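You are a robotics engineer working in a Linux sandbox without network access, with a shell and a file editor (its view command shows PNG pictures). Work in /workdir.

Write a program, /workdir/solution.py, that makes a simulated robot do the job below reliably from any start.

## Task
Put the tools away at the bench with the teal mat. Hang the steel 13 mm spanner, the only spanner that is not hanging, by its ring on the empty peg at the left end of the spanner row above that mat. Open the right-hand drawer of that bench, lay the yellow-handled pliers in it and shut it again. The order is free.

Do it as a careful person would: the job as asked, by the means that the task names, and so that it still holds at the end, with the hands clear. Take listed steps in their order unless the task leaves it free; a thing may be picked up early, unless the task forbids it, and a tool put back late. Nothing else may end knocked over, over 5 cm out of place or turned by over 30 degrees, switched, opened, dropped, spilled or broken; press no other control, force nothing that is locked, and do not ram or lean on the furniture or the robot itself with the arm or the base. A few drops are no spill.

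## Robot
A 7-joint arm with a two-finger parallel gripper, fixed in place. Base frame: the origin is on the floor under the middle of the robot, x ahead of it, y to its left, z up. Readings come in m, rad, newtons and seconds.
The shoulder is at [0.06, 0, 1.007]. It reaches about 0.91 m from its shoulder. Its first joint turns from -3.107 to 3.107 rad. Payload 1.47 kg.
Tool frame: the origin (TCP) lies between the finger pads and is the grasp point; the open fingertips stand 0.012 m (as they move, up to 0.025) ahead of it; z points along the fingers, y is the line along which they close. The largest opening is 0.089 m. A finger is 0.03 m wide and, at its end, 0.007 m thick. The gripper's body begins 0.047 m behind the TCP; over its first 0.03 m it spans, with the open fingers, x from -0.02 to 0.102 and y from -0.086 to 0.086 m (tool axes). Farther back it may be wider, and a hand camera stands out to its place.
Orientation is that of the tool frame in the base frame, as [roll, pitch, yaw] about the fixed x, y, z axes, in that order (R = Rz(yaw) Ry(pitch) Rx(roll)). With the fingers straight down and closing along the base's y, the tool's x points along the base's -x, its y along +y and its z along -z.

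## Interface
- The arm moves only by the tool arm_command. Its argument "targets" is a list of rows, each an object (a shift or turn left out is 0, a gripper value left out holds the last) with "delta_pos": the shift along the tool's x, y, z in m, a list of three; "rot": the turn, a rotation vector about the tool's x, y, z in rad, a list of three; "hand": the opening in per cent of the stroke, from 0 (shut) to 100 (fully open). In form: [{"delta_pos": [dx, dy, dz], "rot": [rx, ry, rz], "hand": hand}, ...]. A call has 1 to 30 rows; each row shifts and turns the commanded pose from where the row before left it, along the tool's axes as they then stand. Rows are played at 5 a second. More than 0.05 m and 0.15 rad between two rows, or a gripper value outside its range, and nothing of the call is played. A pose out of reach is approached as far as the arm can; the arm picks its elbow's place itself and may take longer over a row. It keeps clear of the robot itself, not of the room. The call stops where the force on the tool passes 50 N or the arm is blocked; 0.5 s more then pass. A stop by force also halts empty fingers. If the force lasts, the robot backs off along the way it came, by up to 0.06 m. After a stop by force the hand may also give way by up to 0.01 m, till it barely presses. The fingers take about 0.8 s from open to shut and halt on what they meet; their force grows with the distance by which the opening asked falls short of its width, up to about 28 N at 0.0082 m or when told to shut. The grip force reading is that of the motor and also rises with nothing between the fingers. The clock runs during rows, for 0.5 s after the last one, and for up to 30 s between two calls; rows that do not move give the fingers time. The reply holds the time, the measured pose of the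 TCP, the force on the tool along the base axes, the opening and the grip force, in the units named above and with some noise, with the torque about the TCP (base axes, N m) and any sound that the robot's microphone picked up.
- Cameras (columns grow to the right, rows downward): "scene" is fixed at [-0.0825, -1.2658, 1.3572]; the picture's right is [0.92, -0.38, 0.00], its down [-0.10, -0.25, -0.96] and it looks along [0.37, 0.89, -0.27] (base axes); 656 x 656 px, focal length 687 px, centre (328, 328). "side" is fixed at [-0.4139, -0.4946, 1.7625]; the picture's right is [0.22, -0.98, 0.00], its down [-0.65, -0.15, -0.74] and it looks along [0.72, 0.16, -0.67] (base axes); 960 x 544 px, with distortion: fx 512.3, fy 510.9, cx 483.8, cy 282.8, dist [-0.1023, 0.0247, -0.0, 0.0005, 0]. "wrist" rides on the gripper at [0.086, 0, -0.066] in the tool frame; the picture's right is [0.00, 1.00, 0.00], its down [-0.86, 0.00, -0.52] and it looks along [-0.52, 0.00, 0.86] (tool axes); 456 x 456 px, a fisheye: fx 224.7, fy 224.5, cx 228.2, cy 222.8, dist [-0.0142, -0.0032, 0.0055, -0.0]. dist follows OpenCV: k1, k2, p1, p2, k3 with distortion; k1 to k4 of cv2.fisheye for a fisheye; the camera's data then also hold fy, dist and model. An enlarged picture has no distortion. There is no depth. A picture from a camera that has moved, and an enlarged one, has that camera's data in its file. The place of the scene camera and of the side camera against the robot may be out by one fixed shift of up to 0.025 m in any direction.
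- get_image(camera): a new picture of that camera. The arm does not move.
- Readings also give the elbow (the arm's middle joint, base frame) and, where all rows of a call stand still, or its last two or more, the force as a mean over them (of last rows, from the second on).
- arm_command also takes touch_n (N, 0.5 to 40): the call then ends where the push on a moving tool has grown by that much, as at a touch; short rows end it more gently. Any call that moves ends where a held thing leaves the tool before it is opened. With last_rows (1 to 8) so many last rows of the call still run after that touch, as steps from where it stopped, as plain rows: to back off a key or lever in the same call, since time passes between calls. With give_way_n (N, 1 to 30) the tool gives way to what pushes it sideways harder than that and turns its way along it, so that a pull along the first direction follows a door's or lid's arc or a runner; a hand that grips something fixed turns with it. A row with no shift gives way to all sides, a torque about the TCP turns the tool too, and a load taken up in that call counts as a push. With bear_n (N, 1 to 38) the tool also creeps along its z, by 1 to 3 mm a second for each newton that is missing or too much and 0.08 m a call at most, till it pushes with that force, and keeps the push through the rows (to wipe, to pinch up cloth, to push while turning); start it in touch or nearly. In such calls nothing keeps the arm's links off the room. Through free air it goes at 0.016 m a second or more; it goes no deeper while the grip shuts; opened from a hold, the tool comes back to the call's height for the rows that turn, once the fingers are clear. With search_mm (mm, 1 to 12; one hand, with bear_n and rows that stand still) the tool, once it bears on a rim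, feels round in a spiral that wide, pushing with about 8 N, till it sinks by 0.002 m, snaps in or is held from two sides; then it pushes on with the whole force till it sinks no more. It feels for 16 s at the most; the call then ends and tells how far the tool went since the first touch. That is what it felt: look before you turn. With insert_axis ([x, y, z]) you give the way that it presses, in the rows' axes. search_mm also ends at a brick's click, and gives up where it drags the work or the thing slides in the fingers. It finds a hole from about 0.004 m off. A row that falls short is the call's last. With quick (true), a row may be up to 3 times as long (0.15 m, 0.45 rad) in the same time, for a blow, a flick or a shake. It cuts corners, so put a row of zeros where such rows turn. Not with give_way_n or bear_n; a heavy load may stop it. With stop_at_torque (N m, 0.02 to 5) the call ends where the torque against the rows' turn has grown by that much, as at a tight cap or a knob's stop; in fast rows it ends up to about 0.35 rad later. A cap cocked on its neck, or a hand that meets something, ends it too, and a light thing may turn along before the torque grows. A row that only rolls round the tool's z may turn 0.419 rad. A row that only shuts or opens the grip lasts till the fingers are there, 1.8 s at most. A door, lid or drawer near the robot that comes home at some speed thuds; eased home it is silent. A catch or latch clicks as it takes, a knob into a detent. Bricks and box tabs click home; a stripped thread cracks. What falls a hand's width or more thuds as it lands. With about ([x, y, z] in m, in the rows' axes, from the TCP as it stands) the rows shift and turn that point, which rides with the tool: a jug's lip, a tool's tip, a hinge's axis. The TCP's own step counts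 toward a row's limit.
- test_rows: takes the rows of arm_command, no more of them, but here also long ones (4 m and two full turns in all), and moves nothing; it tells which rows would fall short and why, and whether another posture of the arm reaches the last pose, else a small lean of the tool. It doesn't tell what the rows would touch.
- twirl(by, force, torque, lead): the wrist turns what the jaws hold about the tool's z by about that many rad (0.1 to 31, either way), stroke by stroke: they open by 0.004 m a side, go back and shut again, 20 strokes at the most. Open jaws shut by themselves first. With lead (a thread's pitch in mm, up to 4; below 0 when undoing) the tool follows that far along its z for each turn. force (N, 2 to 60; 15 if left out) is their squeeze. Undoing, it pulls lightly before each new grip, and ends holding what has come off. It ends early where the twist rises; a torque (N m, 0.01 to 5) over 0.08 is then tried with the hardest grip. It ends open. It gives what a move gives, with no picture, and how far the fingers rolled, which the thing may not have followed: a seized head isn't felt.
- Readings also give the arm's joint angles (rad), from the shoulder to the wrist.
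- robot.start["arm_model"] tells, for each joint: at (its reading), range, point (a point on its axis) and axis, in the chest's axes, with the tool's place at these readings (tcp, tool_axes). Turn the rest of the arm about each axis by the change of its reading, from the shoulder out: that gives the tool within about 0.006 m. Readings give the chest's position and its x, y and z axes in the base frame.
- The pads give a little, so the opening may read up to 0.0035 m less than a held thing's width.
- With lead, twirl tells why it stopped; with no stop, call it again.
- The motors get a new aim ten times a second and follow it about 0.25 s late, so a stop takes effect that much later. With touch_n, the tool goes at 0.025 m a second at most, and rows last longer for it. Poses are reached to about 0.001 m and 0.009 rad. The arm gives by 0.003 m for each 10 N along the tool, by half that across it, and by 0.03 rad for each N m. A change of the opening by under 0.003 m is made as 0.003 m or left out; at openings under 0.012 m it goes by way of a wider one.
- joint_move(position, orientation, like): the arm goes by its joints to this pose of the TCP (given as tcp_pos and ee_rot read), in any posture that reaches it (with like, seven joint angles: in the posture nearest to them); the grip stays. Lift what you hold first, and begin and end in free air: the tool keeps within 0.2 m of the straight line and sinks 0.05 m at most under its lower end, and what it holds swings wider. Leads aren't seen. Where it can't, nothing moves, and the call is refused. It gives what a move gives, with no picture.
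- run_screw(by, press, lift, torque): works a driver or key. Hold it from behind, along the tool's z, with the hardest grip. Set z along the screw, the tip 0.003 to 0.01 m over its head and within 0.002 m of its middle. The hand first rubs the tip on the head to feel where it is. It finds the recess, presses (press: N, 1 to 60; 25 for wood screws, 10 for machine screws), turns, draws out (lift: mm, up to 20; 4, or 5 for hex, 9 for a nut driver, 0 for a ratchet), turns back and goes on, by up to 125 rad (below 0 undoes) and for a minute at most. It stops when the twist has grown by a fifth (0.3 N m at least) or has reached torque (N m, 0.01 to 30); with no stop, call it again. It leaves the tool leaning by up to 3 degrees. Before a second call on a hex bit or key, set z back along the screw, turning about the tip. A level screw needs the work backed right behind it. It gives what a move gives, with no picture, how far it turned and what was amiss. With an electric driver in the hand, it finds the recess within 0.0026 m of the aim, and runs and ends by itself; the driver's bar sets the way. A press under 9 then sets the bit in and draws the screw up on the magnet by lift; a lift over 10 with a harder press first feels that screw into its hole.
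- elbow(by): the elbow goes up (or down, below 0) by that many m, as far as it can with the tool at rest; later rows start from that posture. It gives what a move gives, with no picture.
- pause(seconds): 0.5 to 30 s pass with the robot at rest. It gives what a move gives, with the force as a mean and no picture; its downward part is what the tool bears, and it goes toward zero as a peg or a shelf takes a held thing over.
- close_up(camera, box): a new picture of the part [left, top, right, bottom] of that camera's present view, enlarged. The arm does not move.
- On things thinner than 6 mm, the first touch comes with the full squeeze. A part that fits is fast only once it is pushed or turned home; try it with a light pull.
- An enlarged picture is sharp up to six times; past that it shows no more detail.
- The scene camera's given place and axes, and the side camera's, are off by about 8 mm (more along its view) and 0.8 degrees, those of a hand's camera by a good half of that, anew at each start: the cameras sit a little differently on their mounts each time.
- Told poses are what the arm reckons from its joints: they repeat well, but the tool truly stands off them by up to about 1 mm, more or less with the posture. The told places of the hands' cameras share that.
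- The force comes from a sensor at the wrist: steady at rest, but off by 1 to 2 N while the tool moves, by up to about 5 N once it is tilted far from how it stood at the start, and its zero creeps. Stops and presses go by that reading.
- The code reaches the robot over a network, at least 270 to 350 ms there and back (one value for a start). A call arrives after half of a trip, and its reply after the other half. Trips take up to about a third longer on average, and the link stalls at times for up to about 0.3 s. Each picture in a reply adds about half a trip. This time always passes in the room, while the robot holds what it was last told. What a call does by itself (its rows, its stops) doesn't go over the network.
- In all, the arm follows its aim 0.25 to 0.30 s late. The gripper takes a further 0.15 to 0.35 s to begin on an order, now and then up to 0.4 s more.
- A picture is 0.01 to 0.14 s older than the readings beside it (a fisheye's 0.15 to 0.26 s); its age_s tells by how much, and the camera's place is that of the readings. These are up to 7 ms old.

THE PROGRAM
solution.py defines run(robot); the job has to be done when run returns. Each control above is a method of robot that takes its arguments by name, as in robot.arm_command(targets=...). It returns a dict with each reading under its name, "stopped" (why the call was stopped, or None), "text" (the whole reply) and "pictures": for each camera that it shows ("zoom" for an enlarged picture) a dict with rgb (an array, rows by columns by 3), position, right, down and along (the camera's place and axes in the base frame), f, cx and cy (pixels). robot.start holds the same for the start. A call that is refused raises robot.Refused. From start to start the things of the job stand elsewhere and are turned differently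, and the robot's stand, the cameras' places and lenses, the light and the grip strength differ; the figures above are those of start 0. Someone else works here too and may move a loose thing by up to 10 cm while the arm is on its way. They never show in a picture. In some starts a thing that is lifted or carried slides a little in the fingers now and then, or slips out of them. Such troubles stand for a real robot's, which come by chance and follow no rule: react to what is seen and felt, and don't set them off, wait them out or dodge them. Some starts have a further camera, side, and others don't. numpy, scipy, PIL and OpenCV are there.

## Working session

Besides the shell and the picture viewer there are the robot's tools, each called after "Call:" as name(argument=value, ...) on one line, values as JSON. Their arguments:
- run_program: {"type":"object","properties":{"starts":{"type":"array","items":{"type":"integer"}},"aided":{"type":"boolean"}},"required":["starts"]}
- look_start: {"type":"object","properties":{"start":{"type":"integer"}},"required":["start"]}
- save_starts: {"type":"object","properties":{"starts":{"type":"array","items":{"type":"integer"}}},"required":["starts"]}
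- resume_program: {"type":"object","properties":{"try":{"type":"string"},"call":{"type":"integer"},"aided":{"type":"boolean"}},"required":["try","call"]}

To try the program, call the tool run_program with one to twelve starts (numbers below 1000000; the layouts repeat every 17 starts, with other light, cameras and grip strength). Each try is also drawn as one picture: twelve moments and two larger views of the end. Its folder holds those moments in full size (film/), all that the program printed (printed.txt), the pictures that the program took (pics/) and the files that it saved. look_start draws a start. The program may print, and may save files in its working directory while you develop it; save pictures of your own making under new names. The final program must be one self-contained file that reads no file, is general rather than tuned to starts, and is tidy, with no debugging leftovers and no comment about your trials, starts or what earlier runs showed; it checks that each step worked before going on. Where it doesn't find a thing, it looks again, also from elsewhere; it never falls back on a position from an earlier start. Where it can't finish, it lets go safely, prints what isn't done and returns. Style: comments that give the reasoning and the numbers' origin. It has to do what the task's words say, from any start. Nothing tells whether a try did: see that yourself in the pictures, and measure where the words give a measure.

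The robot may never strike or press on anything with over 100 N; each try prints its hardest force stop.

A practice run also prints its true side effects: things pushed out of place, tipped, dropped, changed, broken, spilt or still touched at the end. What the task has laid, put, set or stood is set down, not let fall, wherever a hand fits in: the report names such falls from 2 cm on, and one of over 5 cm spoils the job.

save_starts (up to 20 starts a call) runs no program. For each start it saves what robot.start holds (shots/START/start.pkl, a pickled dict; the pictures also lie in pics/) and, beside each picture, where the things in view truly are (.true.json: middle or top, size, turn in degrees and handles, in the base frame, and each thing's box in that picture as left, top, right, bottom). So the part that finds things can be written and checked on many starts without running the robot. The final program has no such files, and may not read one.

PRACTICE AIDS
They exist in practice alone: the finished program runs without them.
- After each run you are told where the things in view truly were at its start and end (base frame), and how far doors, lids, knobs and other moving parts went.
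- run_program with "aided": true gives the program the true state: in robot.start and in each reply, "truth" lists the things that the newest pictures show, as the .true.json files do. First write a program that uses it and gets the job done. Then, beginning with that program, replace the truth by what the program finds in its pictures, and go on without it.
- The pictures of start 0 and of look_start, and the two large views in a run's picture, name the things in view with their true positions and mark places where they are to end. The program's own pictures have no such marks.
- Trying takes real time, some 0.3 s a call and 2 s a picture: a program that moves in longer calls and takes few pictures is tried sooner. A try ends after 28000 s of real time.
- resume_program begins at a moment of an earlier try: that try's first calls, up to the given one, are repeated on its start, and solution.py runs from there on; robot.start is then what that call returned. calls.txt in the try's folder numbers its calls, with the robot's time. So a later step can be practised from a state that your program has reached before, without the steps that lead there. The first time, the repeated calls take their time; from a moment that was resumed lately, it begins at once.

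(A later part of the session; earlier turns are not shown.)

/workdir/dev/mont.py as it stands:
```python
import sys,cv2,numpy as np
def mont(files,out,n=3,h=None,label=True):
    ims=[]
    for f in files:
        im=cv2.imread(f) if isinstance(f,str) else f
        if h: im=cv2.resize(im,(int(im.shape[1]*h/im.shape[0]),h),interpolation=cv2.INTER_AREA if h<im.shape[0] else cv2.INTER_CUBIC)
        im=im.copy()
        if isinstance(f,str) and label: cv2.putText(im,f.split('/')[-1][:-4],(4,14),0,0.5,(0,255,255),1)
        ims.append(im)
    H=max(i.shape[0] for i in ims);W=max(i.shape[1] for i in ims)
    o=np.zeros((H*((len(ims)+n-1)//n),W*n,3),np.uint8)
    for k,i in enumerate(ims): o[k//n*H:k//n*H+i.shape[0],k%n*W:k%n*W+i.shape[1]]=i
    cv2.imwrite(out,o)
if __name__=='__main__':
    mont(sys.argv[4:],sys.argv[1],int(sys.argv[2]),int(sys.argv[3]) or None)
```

View /workdir/viz/a.png

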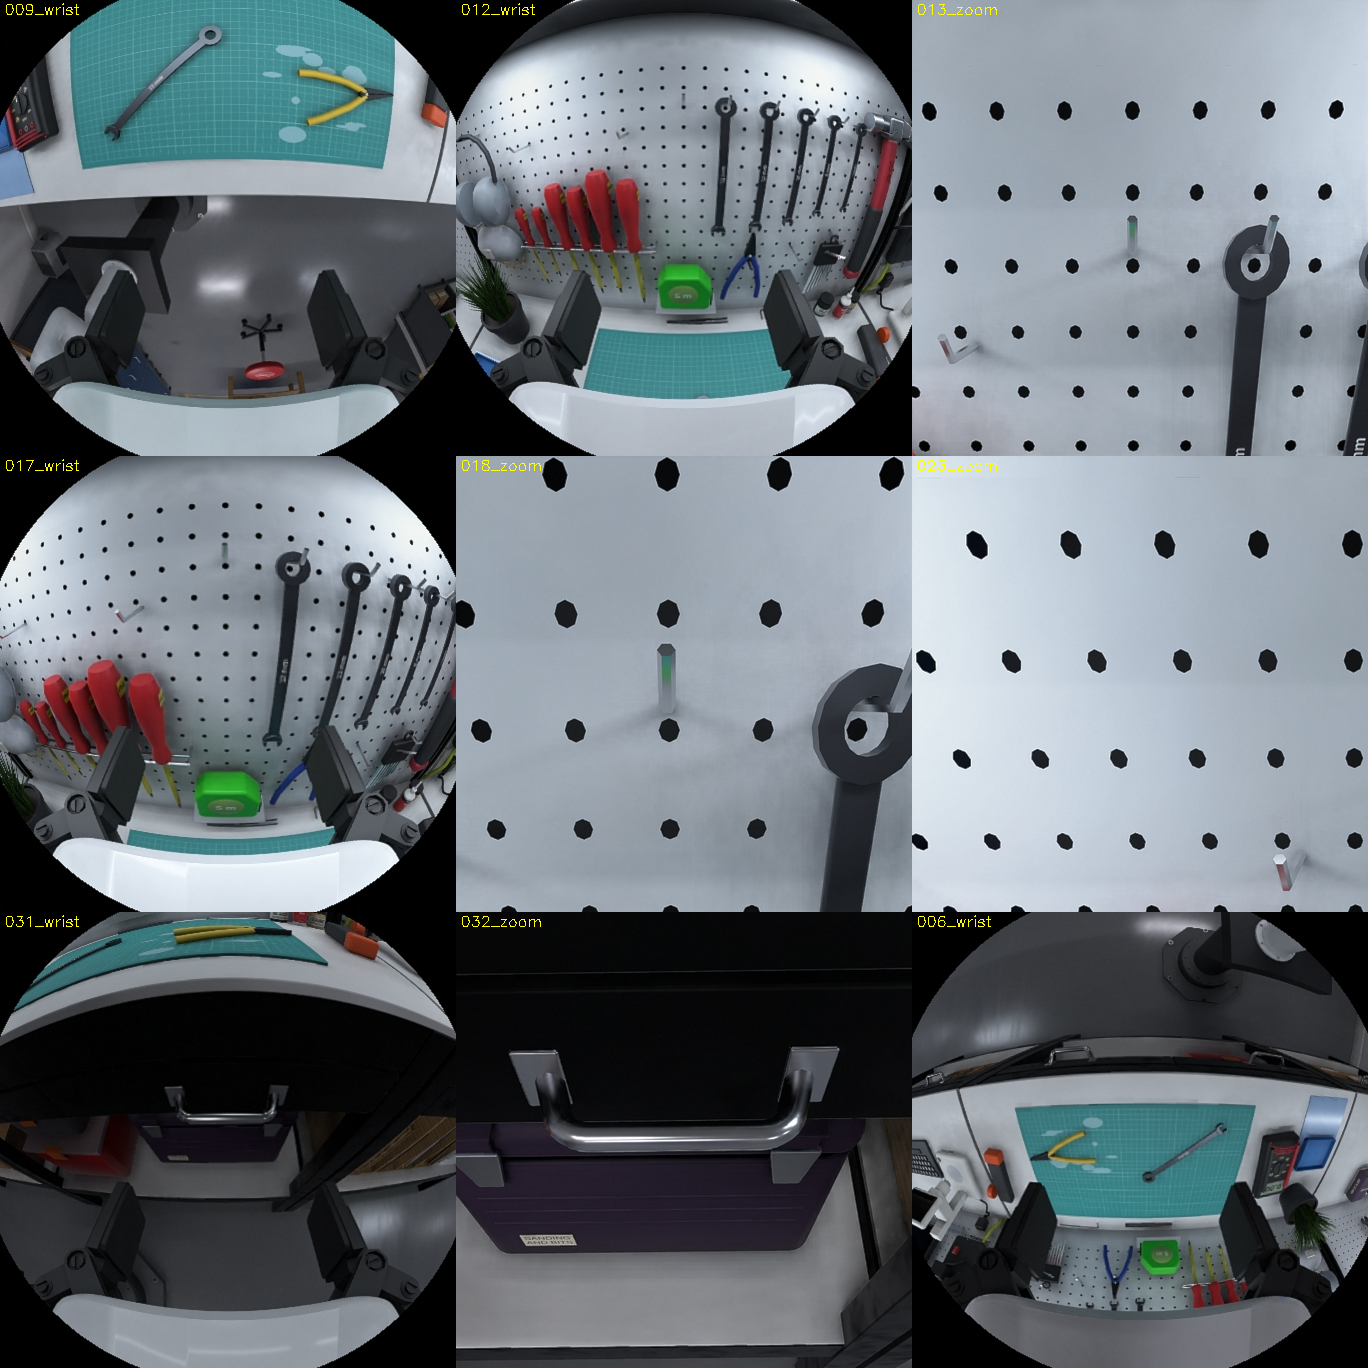

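View /workdir/viz/b.png

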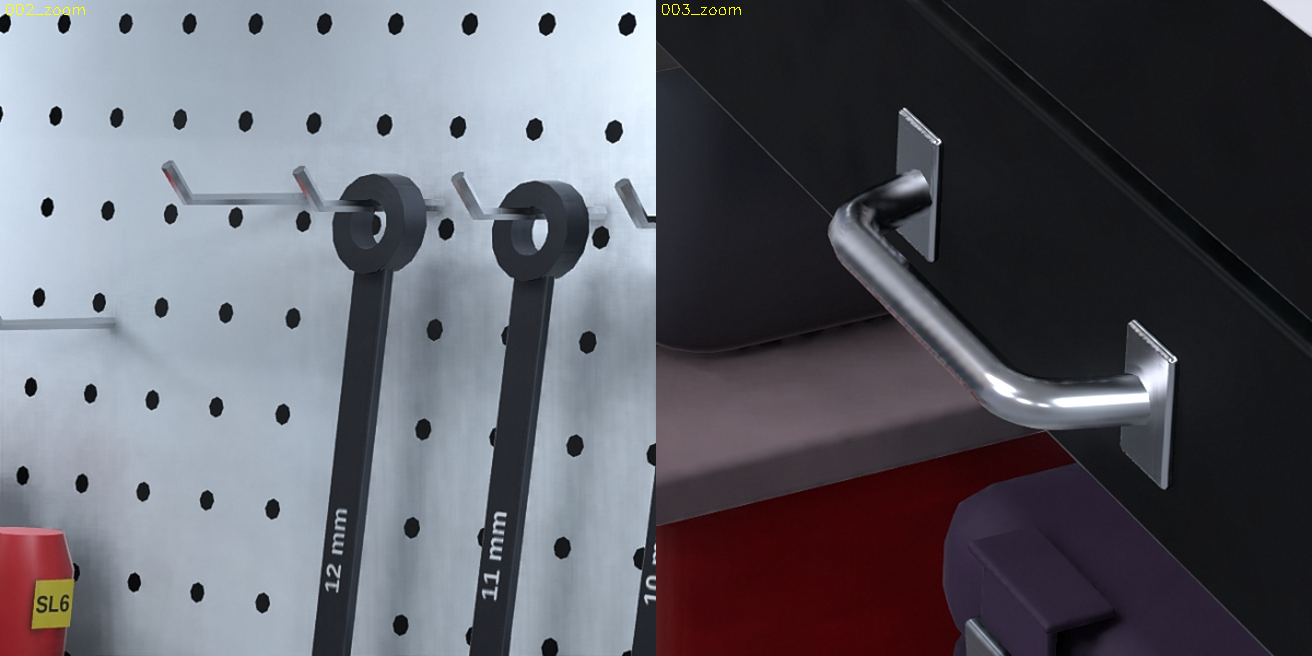

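View /workdir/runs/002_start0/film.png

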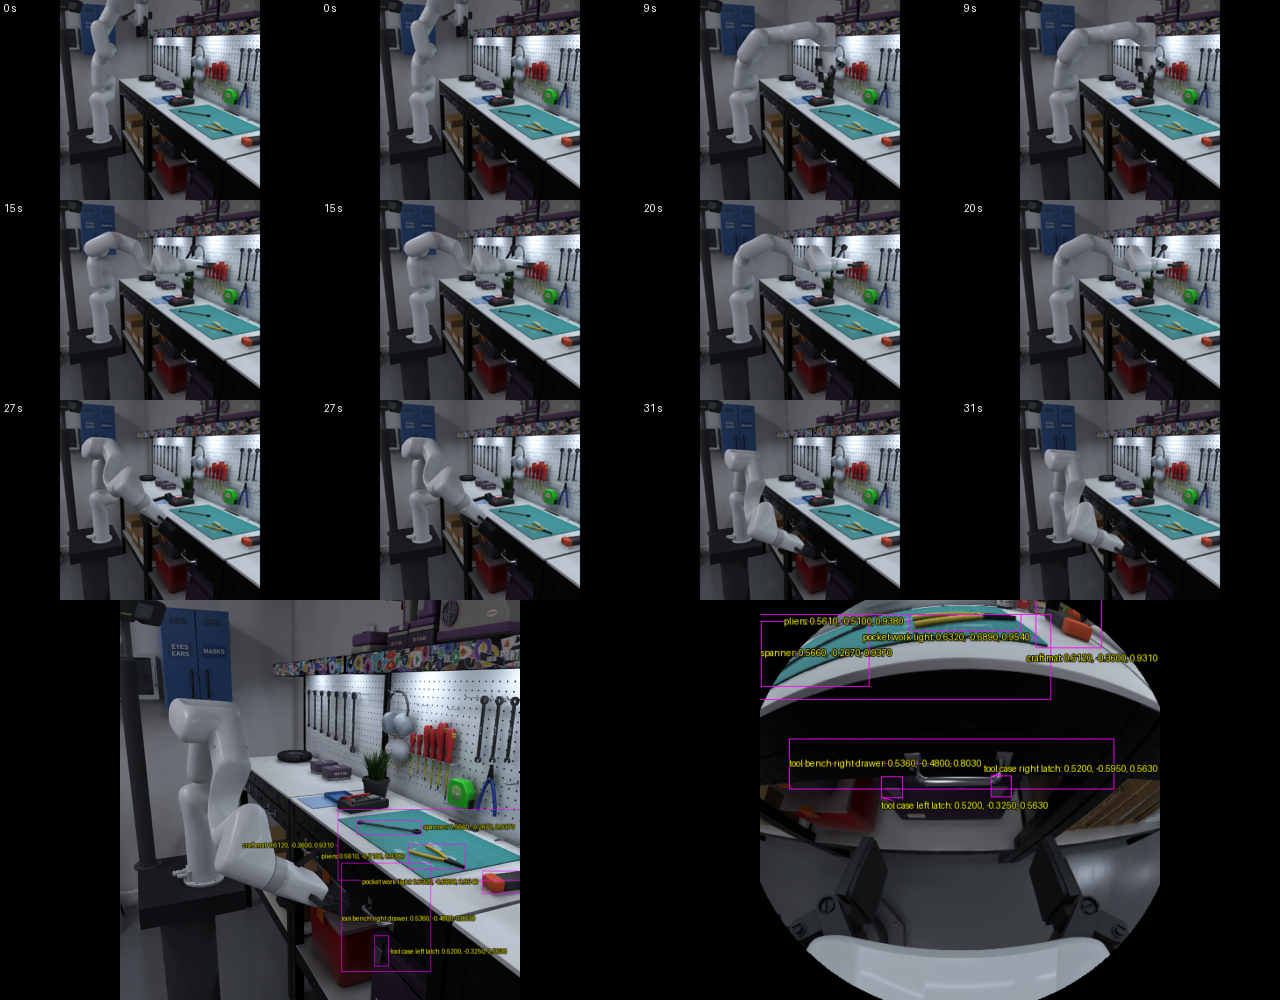

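```bash
cd /workdir; cat > dev/base.py <<'EOF'
import numpy as np, pickle, time, cv2
from scipy.spatial.transform import Rotation as Rot
LOG=[]
def pose(r): return np.array(r['tcp_pos']),Rot.from_euler('xyz',r['ee_rot']).as_matrix()
def tool(z,x):
    z=np.array(z,float);z/=np.linalg.norm(z);x=np.array(x,float);x=x-z*(x@z);x/=np.linalg.norm(x)
    return np.column_stack([x,np.cross(z,x),z])
def rows(p0,R0,p1,R1,hand=None,step=0.04,rs=0.13):
    w=Rot.from_matrix(R0.T@R1).as_rotvec()
    n=max(1,int(np.ceil(max(np.linalg.norm(p1-p0)/step,np.linalg.norm(w)/rs))))
    out=[];R=R0
    for i in range(n):
        d={'delta_pos':(R.T@(p1-p0)/n).tolist(),'rot':(w/n).tolist()}
        if hand is not None: d['hand']=hand
        out.append(d);R=R@Rot.from_rotvec(w/n).as_matrix()
    return out
def project(p,X):
    X=np.asarray(X,float)
    c=(X-p['position'])@np.column_stack([p['right'],p['down'],p['along']])
    x,y,z=c[...,0],c[...,1],c[...,2]
    if p.get('model')=='fisheye':
        r=np.hypot(x,y)+1e-12;t=np.arctan2(r,z);k=p['dist']
        s=t*(1+k[0]*t**2+k[1]*t**4+k[2]*t**6+k[3]*t**8)/r
        a,b=x*s,y*s
    else:
        a,b=x/z,y/z
        if 'dist' in p:
            k=p['dist'];r2=a*a+b*b;s=1+k[0]*r2+k[1]*r2**2+k[4]*r2**3
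            a,b=a*s+2*k[2]*a*b+k[3]*(r2+2*a*a),b*s+k[2]*(r2+2*b*b)+2*k[3]*a*b
    return np.stack([p['f']*a+p['cx'],p.get('fy',p['f'])*b+p['cy']],-1)
def rays(p,uv):
    uv=np.asarray(uv,float)
    a=(uv[...,0]-p['cx'])/p['f'];b=(uv[...,1]-p['cy'])/p.get('fy',p['f'])
    if p.get('model')=='fisheye':
        d=np.hypot(a,b)+1e-12;t=d.copy();k=p['dist']
        for _ in range(8): t=d/(1+k[0]*t**2+k[1]*t**4+k[2]*t**6+k[3]*t**8)
        c=np.stack([a/d*np.sin(t),b/d*np.sin(t),np.cos(t)],-1)
    else:
        if 'dist' in p:
            k=p['dist'];a0,b0=a,b
            for _ in range(12):
                r2=a*a+b*b;s=1+k[0]*r2+k[1]*r2**2+k[4]*r2**3
                a,b=(a0-2*k[2]*a*b-k[3]*(r2+2*a*a))/s,(b0-k[2]*(r2+2*b*b)-2*k[3]*a*b)/s
        c=np.stack([a,b,np.ones_like(a)],-1);c/=np.linalg.norm(c,axis=-1,keepdims=True)
    return c@np.array([p['right'],p['down'],p['along']])
class X:
    def __init__(s,robot): s.robot=robot;s.r=robot.start;s.last=None
    def note(s,tag,r,full=False):
        LOG.append((tag,r))
        if 'tcp_pos' in r:
            s.r=r
            print(tag,'t',r['time_s'],'p',r['tcp_pos'],'rot',r['ee_rot'],'F',r['ft_force'],'T',r['torque'],'op',r['opening'],r['finger_force'],'q',r['joint angles'],'STOP' if r['stopped'] else '',r['stopped'] or '')
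        if full: print(r['text'])
        return r
    def go(s,p,R=None,hand=None,step=0.04,settle=1,full=False,**kw):
        p0,R0=pose(s.r)
        rr=rows(p0,R0,np.array(p,float),R0 if R is None else R,hand,step)+[{}]*0+[{'delta_pos':[0,0,0]}]*settle
        for i in range(0,len(rr),30):
            r=s.note('go',s.robot.arm_command(targets=rr[i:i+30],**kw),full)
            if r['stopped']: break
        return r
    def hand(s,h,full=False): return s.note('hand',s.robot.arm_command(targets=[{'hand':h}]),full)
    def jm(s,p,R,like=None):
        kw={} if like is None else {'like':list(like)}
        return s.note('jm',s.robot.joint_move(position=list(map(float,p)),orientation=Rot.from_matrix(R).as_euler('xyz').tolist(),**kw))
    def pic(s,cam='wrist'):
        q=s.note('pic',s.robot.get_image(camera=cam));s.last=q['pictures'][cam];return s.last
    def zoom(s,P,half,cam='wrist'):
        p=s.pic(cam);u,v=project(p,P)
        q=s.note('zoom',s.robot.close_up(camera=cam,box=[int(u-half),int(v-half),int(u+half),int(v+half)]));print(q['text'])
        return q['pictures']['zoom']
    def save(s): pickle.dump(LOG,open('log.pkl','wb'))
EOF
cat > dev/e2.py <<'EOF'
def run(robot):
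    x=X(robot)
    try: exp(x,robot)
    finally: x.save()
def exp(x,robot):
    D=tool([0,0,-1],[1,0,0])
    x.go([0.40,-0.35,1.22],tool([0,0,-1],[-1,0,0]))
    x.jm([0.45,-0.35,1.15],D)
    for k in range(3): x.note('zero',robot.arm_command(targets=[{'delta_pos':[0,0,0]}]*3))
    for k in range(4): x.note('small',robot.arm_command(targets=[{'delta_pos':[0.0005,0,0]}]))
    for k in range(2): x.note('back',robot.arm_command(targets=[{'delta_pos':[-0.04,0,0]}]))
    for k in range(2): x.note('forth',robot.arm_command(targets=[{'delta_pos':[0.04,0,0]}]))
    x.note('pause',robot.pause(seconds=1),True)
    peg=np.array([0.798,-0.304,1.31])
    x.hand(0)
    x.go([0.60,-0.304,1.224],tool([1,0,0],[0,0,1]))
    x.go([0.72,-0.304,1.224]); x.zoom(peg,35)
    for a,dz in ((50,0),(-45,0),(0,-0.07)):
        a=np.radians(a);z=np.array([np.cos(a),np.sin(a),0])
        R=tool(z,[0,0,1])
        x.go([0.62,-0.304,1.224+dz],R)
        x.go(peg-z*0.14+[0,0,-0.086+dz],R); x.zoom(peg,35)
    x.go([0.55,-0.304,1.2],tool([1,0,0],[0,0,1])); x.pic()
    x.go([0.45,-0.304,1.25],tool([1,0,0.3],[0,0,1])); x.pic()
    x.go([0.45,-0.304,1.15],tool([1,0,0.3],[0,0,1])); x.pic()
    x.go([0.5,-0.39,1.1],D)
    for h in (0,15,30,50,75,100):
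        x.go([0.52,-0.39,0.975],D,hand=h);x.hand(h)
        x.go([0.52,-0.39,0.93],step=0.003,settle=0,touch_n=3,full=(h==0))
        x.note('pause',robot.pause(seconds=0.6))
    x.go([0.52,-0.39,1.05],D,hand=45)
    x.go([0.28,-0.497,1.05],tool([1,0,-1],[0,1,0]))
    R=tool([1,0,-0.5],[0,1,0])
    x.go([0.28,-0.497,0.86],R); x.pic();x.pic('scene')
    x.go([0.34,-0.497,0.832],R); x.pic()
    x.go([0.382,-0.497,0.811],R,step=0.005,touch_n=4); x.pic();x.zoom([0.382,-0.497,0.811],80,'scene')
    x.hand(0,True)
    for k in range(5):
        x.go(np.array(x.r['tcp_pos'])+[-0.05,0,0],step=0.01,settle=0)
    x.pic('scene');x.pic('side')
    x.hand(45)
    x.go(np.array(x.r['tcp_pos'])-R[:,2]*0.05)
    x.go(np.array(x.r['tcp_pos'])+[0,0,0.2])
    x.go([0.27,-0.48,1.05],tool([0,0,-1],[-1,0,0]));x.pic()
    x.go([0.27,-0.40,1.05]);x.pic()
    x.go([0.2,-0.55,1.0]);x.pic()
EOF
cat dev/base.py dev/e2.py > solution.py
```

```text
(no output)
```

Call:
run_program(starts=[0], aided=true)

```text
start 0: the program crashed; ended at 50 s after 31 calls; force stops 0; side effects: none; picture: runs/003_start0/film.png
truly, at the start (base frame, m): spanner middle [0.566, -0.267, 0.937], turned -50.0 degrees; first spanner peg top [0.798, -0.304, 1.31], turned -90.0 degrees; tool bench right drawer middle [0.536, -0.48, 0.803], slid to 0.0 (shut 0.0, open 0.306); pliers middle [0.561, -0.51, 0.938], turned -77.0 degrees; battery pack middle [0.698, -0.228, 1.47], turned 180.0 degrees; battery pack middle [0.715, -0.084, 1.47], turned 180.0 degrees
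truly, at the end (base frame, m): spanner middle [0.566, -0.267, 0.937], turned -50.0 degrees; first spanner peg top [0.798, -0.304, 1.31], turned -90.0 degrees; tool bench right drawer middle [0.536, -0.48, 0.803], slid to 0.0 (shut 0.0, open 0.306); pliers middle [0.561, -0.51, 0.938], turned -77.0 degrees; screwdriver middle [0.798, -0.23, 1.099], turned 111.0 degrees; spanner middle [0.8, -0.351, 1.223], turned -2.0 degrees; screwdriver middle [0.798, -0.191, 1.118], turned 109.0 degrees; tape measure middle [0.796, -0.307, 1.028], turned -90.0 degrees; spanner middle [0.8, -0.405, 1.227], turned 90.0 degrees; long-nose pliers middle [0.801, -0.405, 1.062], turned -90.0 degrees; screwdriver middle [0.798, -0.155, 1.105], turned -147.0 degrees; spanner middle [0.801, -0.455, 1.231], turned -165.0 degrees; screwdriver middle [0.798, -0.118, 1.119], turned 111.0 degrees; craft mat middle [0.612, -0.36, 0.931], turned -90.0 degrees; tweezers middle [0.79, -0.329, 0.933], turned -89.0 degrees; spanner middle [0.801, -0.503, 1.239], turned 171.0 degrees
truly, parts that move: tool bench right drawer slides from 0 (shut) to 306 (open) mm: 0 at the start, 0 to 0 on the way, 0 at the end
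 [0.5998, -0.3044, 1.2243] rot [1.374, -1.569, 1.768] F [0.9, -0.5, 0.5] T [0.01, 0.12, 0.13] op 0.0 22.4 q [-0.806, -0.08, 0.117, 1.993, 1.965, 0.761, -2.082]  
go t 30.2 p [0.7209, -0.3041, 1.224] rot [1.67, -1.569, 1.473] F [0.8, -0.4, 0.3] T [0.0, 0.09, 0.12] op 0.0 22.7 q [-0.677, 0.267, 0.187, 1.571, 1.977, 0.546, -2.096]  
4.51 times; it has an f, cx and cy of its own
go t 33.8 p [0.6196, -0.3039, 1.2234] rot [-2.944, -1.567, 0.674] F [0.3, -0.4, -0.1] T [0.01, 0.02, 0.11] op 0.0 23.1 q [-0.977, 0.614, 0.112, 1.124, 1.473, 1.745, -1.737]  
go t 35.2 p [0.6529, -0.3444, 1.2238] rot [-0.316, -1.571, -1.953] F [0.3, -0.9, -0.5] T [0.04, -0.01, 0.15] op 0.0 22.9 q [-0.939, 1.037, 0.129, 0.454, 1.477, 1.752, -1.484]  
3.65 times; it has an f, cx and cy of its own
go t 41.6 p [0.6208, -0.304, 1.224] rot [-0.065, -1.566, 2.417] F [0.8, -1.4, 0.4] T [0.07, 0.09, 0.11] op 0.0 22.2 q [-1.162, 0.361, 1.127, 1.915, 0.852, -0.99, -0.988]  
go t 43.6 p [0.6982, -0.2052, 1.2241] rot [2.745, -1.565, -0.388] F [0.7, -1.0, 0.4] T [0.06, 0.08, 0.09] op 0.0 22.8 q [-0.661, 0.627, 1.023, 1.511, 0.934, -1.213, -1.299]  
4.48 times; it has an f, cx and cy of its own
go t 47.4 p [0.6202, -0.3041, 1.1539] rot [-0.621, -1.569, -2.519] F [0.8, -0.6, 0.1] T [0.01, 0.06, 0.14] op 0.0 22.5 q [-1.901, 1.075, 1.599, 2.166, -0.414, -0.33, -0.693]  
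go t 48.7 p [0.6585, -0.3043, 1.1541] rot [-0.714, -1.569, -2.426] F [0.6, -0.9, 0.4] T [0.01, 0.09, 0.18] op 0.0 22.5 q [-1.754, 1.065, 1.536, 2.042, -0.394, -0.333, -0.7]  
Traceback (most recent call last):
  File "solution.py", line 75, in run
    try: exp(x,robot)
         ~~~^^^^^^^^^
  File "solution.py", line 94, in exp
    x.go(peg-z*0.14+[0,0,-0.086+dz],R); x.zoom(peg,35)
                                        ~~~~~~^^^^^^^^
  File "solution.py", line 70, in zoom
    q=s.note('zoom',s.robot.close_up(camera=cam,box=[int(u-half),int(v-half),int(u+half),int(v+half)]));print(q['text'])
                    ~~~~~~~~~~~~~~~~^^^^^^^^^^^^^^^^^^^^^^^^^^^^^^^^^^^^^^^^^^^^^^^^^^^^^^^^^^^^^^^^^^
Refused: -5 is not a number from 0 to 456
```

```bash
cd /workdir; cut -c1-200 runs/003_start0/printed.txt | head -32; P=runs/003_start0/pics; ls $P/*zoom.png;  python3 dev/mont.py viz/a.png 3 0 $P/*zoom.png
```

```text
go t 2.7 p [0.3994, -0.3501, 1.2198] rot [3.141, 0.0, 3.14] F [0.1, 0.3, 0.0] T [-0.04, 0.03, 0.0] op 0.0888 0.0 q [-0.904, 0.211, 0.134, 1.031, -0.028, 1.901, 2.361]  
jm t 7.2 p [0.4502, -0.3496, 1.15] rot [-3.14, 0.002, 0.002] F [-0.1, -0.1, -0.1] T [0.02, 0.0, 0.0] op 0.0888 0.2 q [-0.92, 0.232, 0.236, 1.229, -0.054, 1.689, -0.698]  
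zero t 8.8 p [0.4501, -0.3497, 1.1501] rot [-3.14, 0.002, 0.0] F [-0.2, -0.2, -0.1] T [0.02, -0.02, 0.0] op 0.0888 0.0 q [-0.92, 0.232, 0.236, 1.229, -0.054, 1.689, -0.696]  
zero t 10.3 p [0.4501, -0.3496, 1.1501] rot [-3.14, 0.002, 0.0] F [-0.1, -0.1, 0.1] T [0.01, 0.0, 0.0] op 0.0888 0.0 q [-0.92, 0.232, 0.236, 1.229, -0.054, 1.689, -0.696]  
zero t 11.8 p [0.4501, -0.3496, 1.1501] rot [-3.14, 0.002, 0.0] F [-0.1, -0.2, -0.3] T [0.03, 0.0, -0.01] op 0.0888 0.1 q [-0.92, 0.232, 0.236, 1.229, -0.054, 1.689, -0.696]  
small t 12.9 p [0.4501, -0.3496, 1.1501] rot [-3.14, 0.002, 0.0] F [-0.2, 0.1, 0.0] T [-0.01, -0.01, 0.0] op 0.0888 0.1 q [-0.92, 0.232, 0.236, 1.229, -0.054, 1.689, -0.696]  
small t 14.0 p [0.4513, -0.35, 1.1497] rot [-3.139, 0.002, 0.0] F [-0.2, -0.1, -0.1] T [0.01, -0.02, 0.0] op 0.0888 0.1 q [-0.918, 0.236, 0.236, 1.223, -0.054, 1.691, -0.695]  
small t 15.1 p [0.4512, -0.35, 1.1498] rot [-3.14, 0.002, 0.0] F [0.1, -0.2, 0.1] T [0.03, 0.03, 0.0] op 0.0888 0.1 q [-0.918, 0.236, 0.236, 1.223, -0.054, 1.691, -0.695]  
small t 16.2 p [0.452, -0.3508, 1.1498] rot [-3.14, 0.002, 0.0] F [-0.1, 0.0, 0.1] T [0.01, 0.0, 0.0] op 0.0888 0.1 q [-0.916, 0.241, 0.236, 1.218, -0.056, 1.691, -0.695]  
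back t 17.3 p [0.412, -0.3499, 1.1492] rot [-3.138, 0.0, 0.0] F [-0.1, 0.1, 0.2] T [-0.03, 0.0, 0.0] op 0.0888 0.0 q [-0.967, 0.117, 0.204, 1.379, -0.023, 1.651, -0.766]  
back t 18.4 p [0.3721, -0.3498, 1.1494] rot [-3.14, 0.0, 0.0] F [0.0, -0.1, -0.5] T [0.01, 0.02, 0.0] op 0.0888 0.1 q [-1.005, 0.01, 0.164, 1.503, -0.002, 1.63, -0.841]  
forth t 19.5 p [0.4121, -0.3503, 1.1503] rot [-3.14, 0.002, 0.0] F [0.6, 0.1, 0.0] T [-0.02, 0.08, 0.0] op 0.0888 0.2 q [-0.956, 0.119, 0.194, 1.37, -0.023, 1.656, -0.766]  
forth t 20.6 p [0.4519, -0.3494, 1.1508] rot [-3.141, 0.002, 0.0] F [-0.2, 0.2, 0.1] T [-0.03, -0.02, 0.0] op 0.0888 0.0 q [-0.899, 0.237, 0.215, 1.218, -0.051, 1.691, -0.695]  
pause t 22.5 p [0.4521, -0.3498, 1.1497] rot [-3.14, 0.002, 0.0] F [-0.1, 0.1, 0.0] T [-0.02, 0.0, 0.0] op 0.0888 0.2 q [-0.901, 0.237, 0.215, 1.222, -0.051, 1.689, -0.696]  
time_s: 22.5
tcp_pos: [0.4521, -0.3498, 1.1497]
ee_rot: [-3.14, 0.002, 0.0]
ft_force: [-0.1, 0.1, 0.0]
mean force: [0.06, 0.08, -0.01]
torque: [-0.02, 0.0, 0.0]
opening: 0.0888
finger_force: 0.2
joint angles: [-0.901, 0.237, 0.215, 1.222, -0.051, 1.689, -0.696]
elbow: [0.1431, -0.0861, 1.2799]
chest position: [0.0, -0.0001, 1.0068]
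chest axes: [[1.0, 0.0, 0.0], [0.0, 1.0, 0.0], [0.0, 0.0, 1.0]]
hand t 24.6 p [0.4521, -0.3498, 1.1497] rot [-3.14, 0.002, 0.0] F [0.1, -0.1, 0.0] T [0.01, 0.02, 0.0] op 0.0 22.7 q [-0.901, 0.237, 0.215, 1.222, -0.051, 1.689, -0.696]  
go t 28.3 p [0.5998, -0.3044, 1.2243] rot [1.374, -1.569, 1.768] F [0.9, -0.5, 0.5] T [0.01, 0.12, 0.13] op 0.0 22.4 q [-0.806, -0.08, 0.117, 1.993, 1.965, 0.761, -2.082]  
go t 30.2 p [0.7209, -0.3041, 1.224] rot [1.67, -1.569, 1.473] F [0.8, -0.4, 0.3] T [0.0, 0.09, 0.12] op 0.0 22.7 q [-0.677, 0.267, 0.187, 1.571, 1.977, 0.546, -2.096]  
4.51 times; it has an f, cx and cy of its own
go t 33.8 p [0.6196, -0.3039, 1.2234] rot [-2.944, -1.567, 0.674] F [0.3, -0.4, -0.1] T [0.01, 0.02, 0.11] op 0.0 23.1 q [-0.977, 0.614, 0.112, 1.124, 1.473, 1.745, -1.737]  
go t 35.2 p [0.6529, -0.3444, 1.2238] rot [-0.316, -1.571, -1.953] F [0.3, -0.9, -0.5] T [0.04, -0.01, 0.15] op 0.0 22.9 q [-0.939, 1.037, 0.129, 0.454, 1.477, 1.752, -1.484]  
runs/003_start0/pics/024_zoom.png
runs/003_start0/pics/029_zoom.png
runs/003_start0/pics/034_zoom.png
```

View /workdir/viz/a.png

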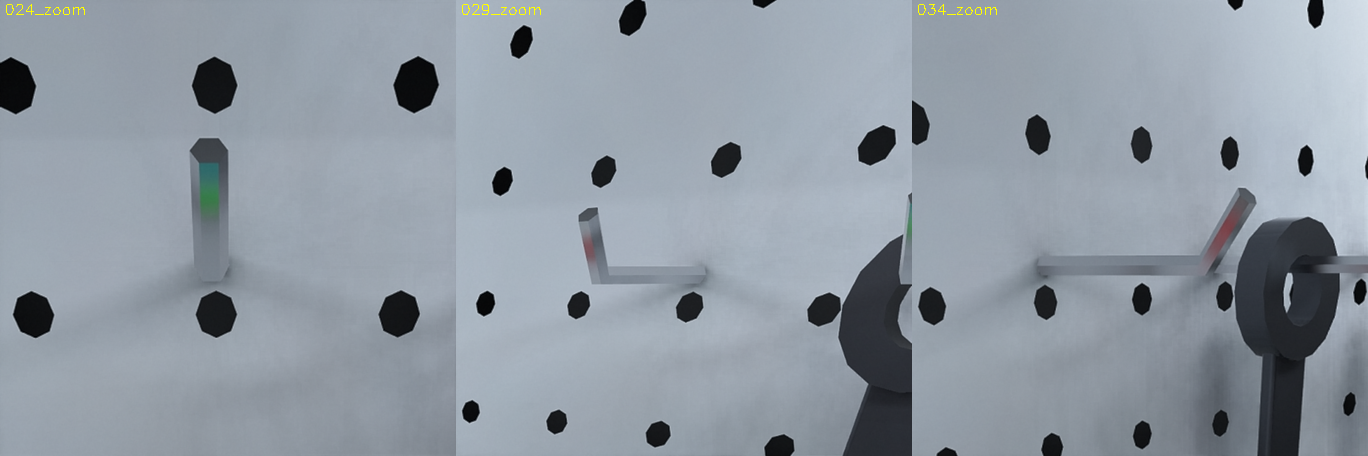

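```bash
cd /workdir; cat > dev/t1.py <<'EOF'
import sys; sys.path.insert(0,'dev')
from base import *
from scipy.optimize import least_squares
L=pickle.load(open('runs/003_start0/log.pkl','rb'))
Z=[r['pictures']['zoom'] for t,r in L if t=='zoom']
# manual points
obs={'cap':[(209,150),(588-456,214),(1247-912,196)],
 'bend':[(210,265),(600-456,275),(1205-912,264)],
 'root':[None,(704-456,274),(1040-912,265)],
 'h00':[(216,314),(689-456,307),(1045-912,302)],
 'h10':[(214,85),(726-456,159),(1038-912,134)],
 'h01':[(399,313),(824-456,309),(1142-912,299)],
 'h11':[(416,84),(876-456,145),(1141-912,144)],
 'h0m':[(33,314),(578-456,305),(932-912,306)],
 'h1m':[(14,85),(603-456,171),None]}
def cam(p,c):
    A=np.column_stack([p['right'],p['down'],p['along']]);q=dict(p)
    q['position']=p['position']+A@c[:3];A=A@Rot.from_rotvec(c[3:]).as_matrix()
    q['right'],q['down'],q['along']=A.T;return q
def res(v):
    c=v[:6];P=v[6:].reshape(-1,3);o=[]
    for (k,ob),Q in zip(obs.items(),P):
        for p,u in zip(Z,ob):
            if u: o+=list(project(cam(p,c),Q)-u)
    return np.r_[o,c[:3]/0.004,c[3:]/0.007]
s=least_squares(res,np.r_[np.zeros(6),np.tile([0.8,-0.304,1.31],len(obs))])
print(s.x[:6].round(4),np.abs(s.fun).max())
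for k,Q in zip(obs,s.x[6:].reshape(-1,3)): print(k,Q.round(4))
print([(p['f'],np.linalg.norm(p['position']-s.x[6:9])) for p in Z])
for t,r in L:
    if 'truth' in r and t=='zoom':
        for th in r['truth']['things'] if isinstance(r['truth'],dict) else r['truth']: print(th)
        break
EOF
python3 dev/t1.py
python3 - <<'EOF'
s=open('/workdir/dev/e2.py').read()
a=s.index("    for k in range(3): x.note('zero'");b=s.index("    x.go([0.55,-0.304,1.2]")
s=s[:a]+s[b:]
open('/workdir/dev/e2.py','w').write(s)
s=open('/workdir/dev/base.py').read()
s=s.replace("u,v=project(p,P)\n","u,v=project(p,P);H,W=p['rgb'].shape[:2];u=np.clip(u,half,W-half);v=np.clip(v,half,H-half)\n")
open('/workdir/dev/base.py','w').write(s)
EOF
cat dev/base.py dev/e2.py > solution.py
```

```text
[ 0.0012 -0.0027  0.0045  0.0071 -0.0008  0.0084] 1.3470087572230796
cap [ 0.7728 -0.3034  1.3194]
bend [ 0.7808 -0.3032  1.3105]
root [ 0.8223 -0.304   1.3106]
h00 [ 0.8206 -0.3034  1.3046]
h10 [ 0.8206 -0.3035  1.33  ]
h01 [ 0.8205 -0.3288  1.3046]
h11 [ 0.8205 -0.3289  1.3299]
h0m [ 0.8206 -0.278   1.3047]
h1m [ 0.8202 -0.2782  1.3301]
[(1013.6, np.float64(0.11853597826198832)), (821.1, np.float64(0.18611146655073135)), (1007.1, np.float64(0.18821272073579534))]
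{'name': 'spanner', 'centre': [0.566, -0.267, 0.937], 'size': [0.195, 0.025, 0.008], 'yaw': -50.0, 'tilt': 0, 'foot_top_z': [0.933, 0.941]}
{'name': 'first spanner peg', 'top': [0.798, -0.304, 1.31], 'size': [0.006, 0.04], 'yaw': -90.0}
{'name': 'tool bench right drawer', 'centre': [0.536, -0.48, 0.803], 'handles': [[0.382, -0.497, 0.811]], 'moves': 'slides', 'axis': [-1.0, 0.0, 0.0], 'now': 0.0, 'shut_open': [0.0, 0.306]}
{'name': 'pliers', 'centre': [0.561, -0.51, 0.938], 'size': [0.141, 0.075, 0.013], 'yaw': -77.0, 'tilt': 0, 'foot_top_z': [0.931, 0.945]}
{'name': 'spanner', 'centre': [0.8, -0.351, 1.223], 'size': [0.187, 0.024, 0.007], 'yaw': -2.0, 'tilt': 90, 'foot_top_z': [1.129, 1.316]}
{'name': 'screwdriver', 'centre': [0.798, -0.23, 1.099], 'size': [0.23, 0.03, 0.03], 'yaw': 111.0, 'tilt': 90, 'foot_top_z': [0.984, 1.214]}
{'name': 'spanner', 'centre': [0.8, -0.405, 1.227], 'size': [0.179, 0.023, 0.007], 'yaw': 90.0, 'tilt': 90, 'foot_top_z': [1.137, 1.316]}
{'name': 'screwdriver', 'centre': [0.798, -0.191, 1.118], 'size': [0.219, 0.034, 0.034], 'yaw': 109.0, 'tilt': 90, 'foot_top_z': [1.009, 1.228]}
{'name': 'spanner', 'centre': [0.801, -0.455, 1.231], 'size': [0.17, 0.022, 0.007], 'yaw': -165.0, 'tilt': 90, 'foot_top_z': [1.146, 1.316]}
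{'name': 'screwdriver', 'centre': [0.798, -0.155, 1.105], 'size': [0.203, 0.028, 0.028], 'yaw': -147.0, 'tilt': 90, 'foot_top_z': [1.004, 1.207]}
{'name': 'screwdriver', 'centre': [0.798, -0.118, 1.119], 'size': [0.19, 0.03, 0.03], 'yaw': 111.0, 'tilt': 90, 'foot_top_z': [1.024, 1.214]}
{'name': 'long-nose pliers', 'centre': [0.801, -0.405, 1.062], 'size': [0.141, 0.075, 0.013], 'yaw': -90.0, 'tilt': 90, 'foot_top_z': [0.992, 1.133]}
{'name': 'tape measure', 'centre': [0.796, -0.307, 1.028], 'size': [0.09, 0.036, 0.08], 'yaw': -90.0, 'tilt': 1, 'foot_top_z': [0.987, 1.068]}
{'name': 'spanner', 'centre': [0.801, -0.503, 1.239], 'size': [0.154, 0.02, 0.006], 'yaw': 171.0, 'tilt': 90, 'foot_top_z': [1.162, 1.316]}
{'name': 'screwdriver', 'centre': [0.798, -0.076, 1.109], 'size': [0.14, 0.02, 0.02], 'yaw': -24.0, 'tilt': 90, 'foot_top_z': [1.039, 1.179]}
{'name': 'battery pack', 'centre': [0.698, -0.228, 1.47], 'size': [0.078, 0.116, 0.055], 'yaw': 180.0, 'tilt': 180, 'foot_top_z': [1.443, 1.498]}
```

Call:
run_program(starts=[0], aided=true)

```text
start 0: the program ran to its end; ended at 106 s after 61 calls; force stops 0; side effects: none; picture: runs/004_start0/film.png
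truly, at the start (base frame, m): spanner middle [0.566, -0.267, 0.937], turned -50.0 degrees; first spanner peg top [0.798, -0.304, 1.31], turned -90.0 degrees; tool bench right drawer middle [0.536, -0.48, 0.803], slid to 0.0 (shut 0.0, open 0.306); pliers middle [0.561, -0.51, 0.938], turned -77.0 degrees; battery pack middle [0.698, -0.228, 1.47], turned 180.0 degrees; battery pack middle [0.715, -0.084, 1.47], turned 180.0 degrees
truly, at the end (base frame, m): spanner middle [0.566, -0.267, 0.937], turned -50.0 degrees; first spanner peg top [0.798, -0.304, 1.31], turned -90.0 degrees; tool bench right drawer middle [0.287, -0.48, 0.803], slid to 0.2491 (shut 0.0, open 0.306); pliers middle [0.562, -0.51, 0.938], turned -77.0 degrees; inside of the tool bench right drawer top [0.357, -0.48, 0.787], turned -90.0 degrees; pliers middle [0.268, -0.557, 0.792], turned 4.0 degrees; marker pen middle [0.371, -0.539, 0.792], turned -90.0 degrees; pliers middle [0.266, -0.342, 0.792], turned -1.0 degrees; marker pen middle [0.373, -0.373, 0.792], turned -88.0 degrees; marker pen middle [0.411, -0.531, 0.792], turned -92.0 degrees; marker pen middle [0.41, -0.373, 0.792], turned -92.0 degrees; marker pen middle [0.448, -0.537, 0.792], turned -89.0 degrees; marker pen middle [0.449, -0.373, 0.792], turned -92.0 degrees; craft mat middle [0.612, -0.36, 0.931], turned -90.0 degrees
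truly, parts that move: tool bench right drawer slides from 0 (shut) to 306 (open) mm: 0 at the start, 0 to 249.2 on the way, 249.1 at the end; orbital sander switch turns from -7 (shut) to 7 (open) degrees: -7 at the start, -7 to -7 on the way, -7 at the end; tool bench left drawer slides from 0 (shut) to 306 (open) mm: 0 at the start, 0 to 0 on the way, 0 at the end; tool case right latch turns from 0 (shut) to 70 (open) degrees: -0 at the start, -0 to -0 on the way, -0 at the end; tool case left latch turns from 0 (shut) to 70 (open) degrees: -0 at the start, -0 to -0 on the way, -0 at the end; tool case lid turns from 0 (shut) to 100 (open) degrees: -0 at the start, -0 to -0 on the way, -0 at the end
5, 0.2, 2.4] T [-0.2, 0.15, 0.09] op 0.0108 27.9 q [-2.473, 1.765, 1.37, 1.979, -1.002, 0.571, -2.536]  
time_s: 80.6
tcp_pos: [0.3775, -0.4974, 0.8133]
ee_rot: [2.037, 0.002, 1.572]
ft_force: [1.5, 0.2, 2.4]
mean force: [0.52, -0.09, 0.93]
torque: [-0.2, 0.15, 0.09]
opening: 0.0108
finger_force: 27.9
joint angles: [-2.473, 1.765, 1.37, 1.979, -1.002, 0.571, -2.536]
elbow: [-0.1321, -0.2168, 0.9398]
joints allow a turn about the tool's z of: [6.283, -0.524]
chest position: [0.0, -0.0001, 1.0068]
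chest axes: [[1.0, 0.0, 0.0], [0.0, 1.0, 0.0], [0.0, 0.0, 1.0]]
go t 82.5 p [0.3289, -0.4975, 0.8134] rot [2.035, 0.003, 1.574] F [3.4, -0.7, 2.8] T [-0.16, 0.09, 0.15] op 0.0108 28.1 q [-2.604, 1.773, 1.377, 2.019, -0.949, 0.654, -2.618]  
go t 84.5 p [0.2786, -0.4973, 0.8134] rot [2.035, 0.002, 1.574] F [3.4, -1.9, 3.1] T [-0.18, 0.1, 0.19] op 0.0108 28.4 q [-2.728, 1.777, 1.388, 2.04, -0.897, 0.749, -2.698]  
go t 86.4 p [0.2287, -0.4972, 0.8133] rot [2.035, 0.002, 1.574] F [3.8, -2.7, 2.7] T [-0.17, 0.09, 0.25] op 0.0108 27.8 q [-2.838, 1.792, 1.408, 2.035, -0.859, 0.859, -2.766]  
go t 88.5 p [0.1787, -0.4973, 0.8136] rot [2.035, 0.002, 1.574] F [3.9, -3.9, 3.0] T [-0.16, 0.07, 0.24] op 0.0108 28.4 q [-2.925, 1.787, 1.424, 2.007, -0.803, 0.962, -2.843]  
go t 90.6 p [0.1283, -0.4973, 0.8134] rot [2.035, 0.002, 1.574] F [3.2, -2.4, 1.8] T [-0.22, 0.1, 0.22] op 0.0108 27.4 q [-2.995, 1.789, 1.449, 1.955, -0.766, 1.075, -2.908]  
hand t 93.8 p [0.1278, -0.4974, 0.8132] rot [2.037, 0.002, 1.574] F [-0.8, 0.0, -0.5] T [0.01, 0.11, 0.02] op 0.04 0.0 q [-2.995, 1.791, 1.449, 1.953, -0.766, 1.075, -2.908]  
go t 95.3 p [0.0827, -0.4966, 0.8356] rot [2.035, 0.002, 1.571] F [0.8, -0.2, 0.3] T [0.02, 0.13, 0.07] op 0.0404 0.1 q [-3.046, 1.756, 1.499, 1.906, -0.702, 1.178, -2.941]  
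go t 97.7 p [0.0831, -0.4984, 1.0358] rot [2.035, 0.002, 1.571] F [0.3, 0.0, 0.6] T [0.01, 0.14, 0.02] op 0.0404 0.0 q [-2.979, 1.55, 1.834, 1.831, -0.487, 1.312, -2.712]  
go t 100.6 p [0.2038, -0.4861, 1.0444] rot [2.761, 0.213, 2.597] F [0.0, 0.3, 0.2] T [-0.05, 0.02, -0.01] op 0.0404 0.0 q [-1.89, 1.817, 2.744, 1.452, -1.58, 2.468, -3.06]  
go t 102.8 p [0.2701, -0.3999, 1.0491] rot [2.766, 0.208, 2.597] F [-0.1, 0.3, 0.3] T [-0.05, 0.02, -0.02] op 0.0404 0.0 q [-2.032, 1.806, 2.496, 1.763, -1.258, 2.218, -2.768]  
go t 105.1 p [0.2281, -0.4906, 1.0192] rot [2.763, 0.209, 2.597] F [-0.1, 0.3, 0.1] T [-0.04, 0.01, -0.01] op 0.0404 0.0 q [-1.953, 1.826, 2.588, 1.489, -1.52, 2.339, -3.065]
```

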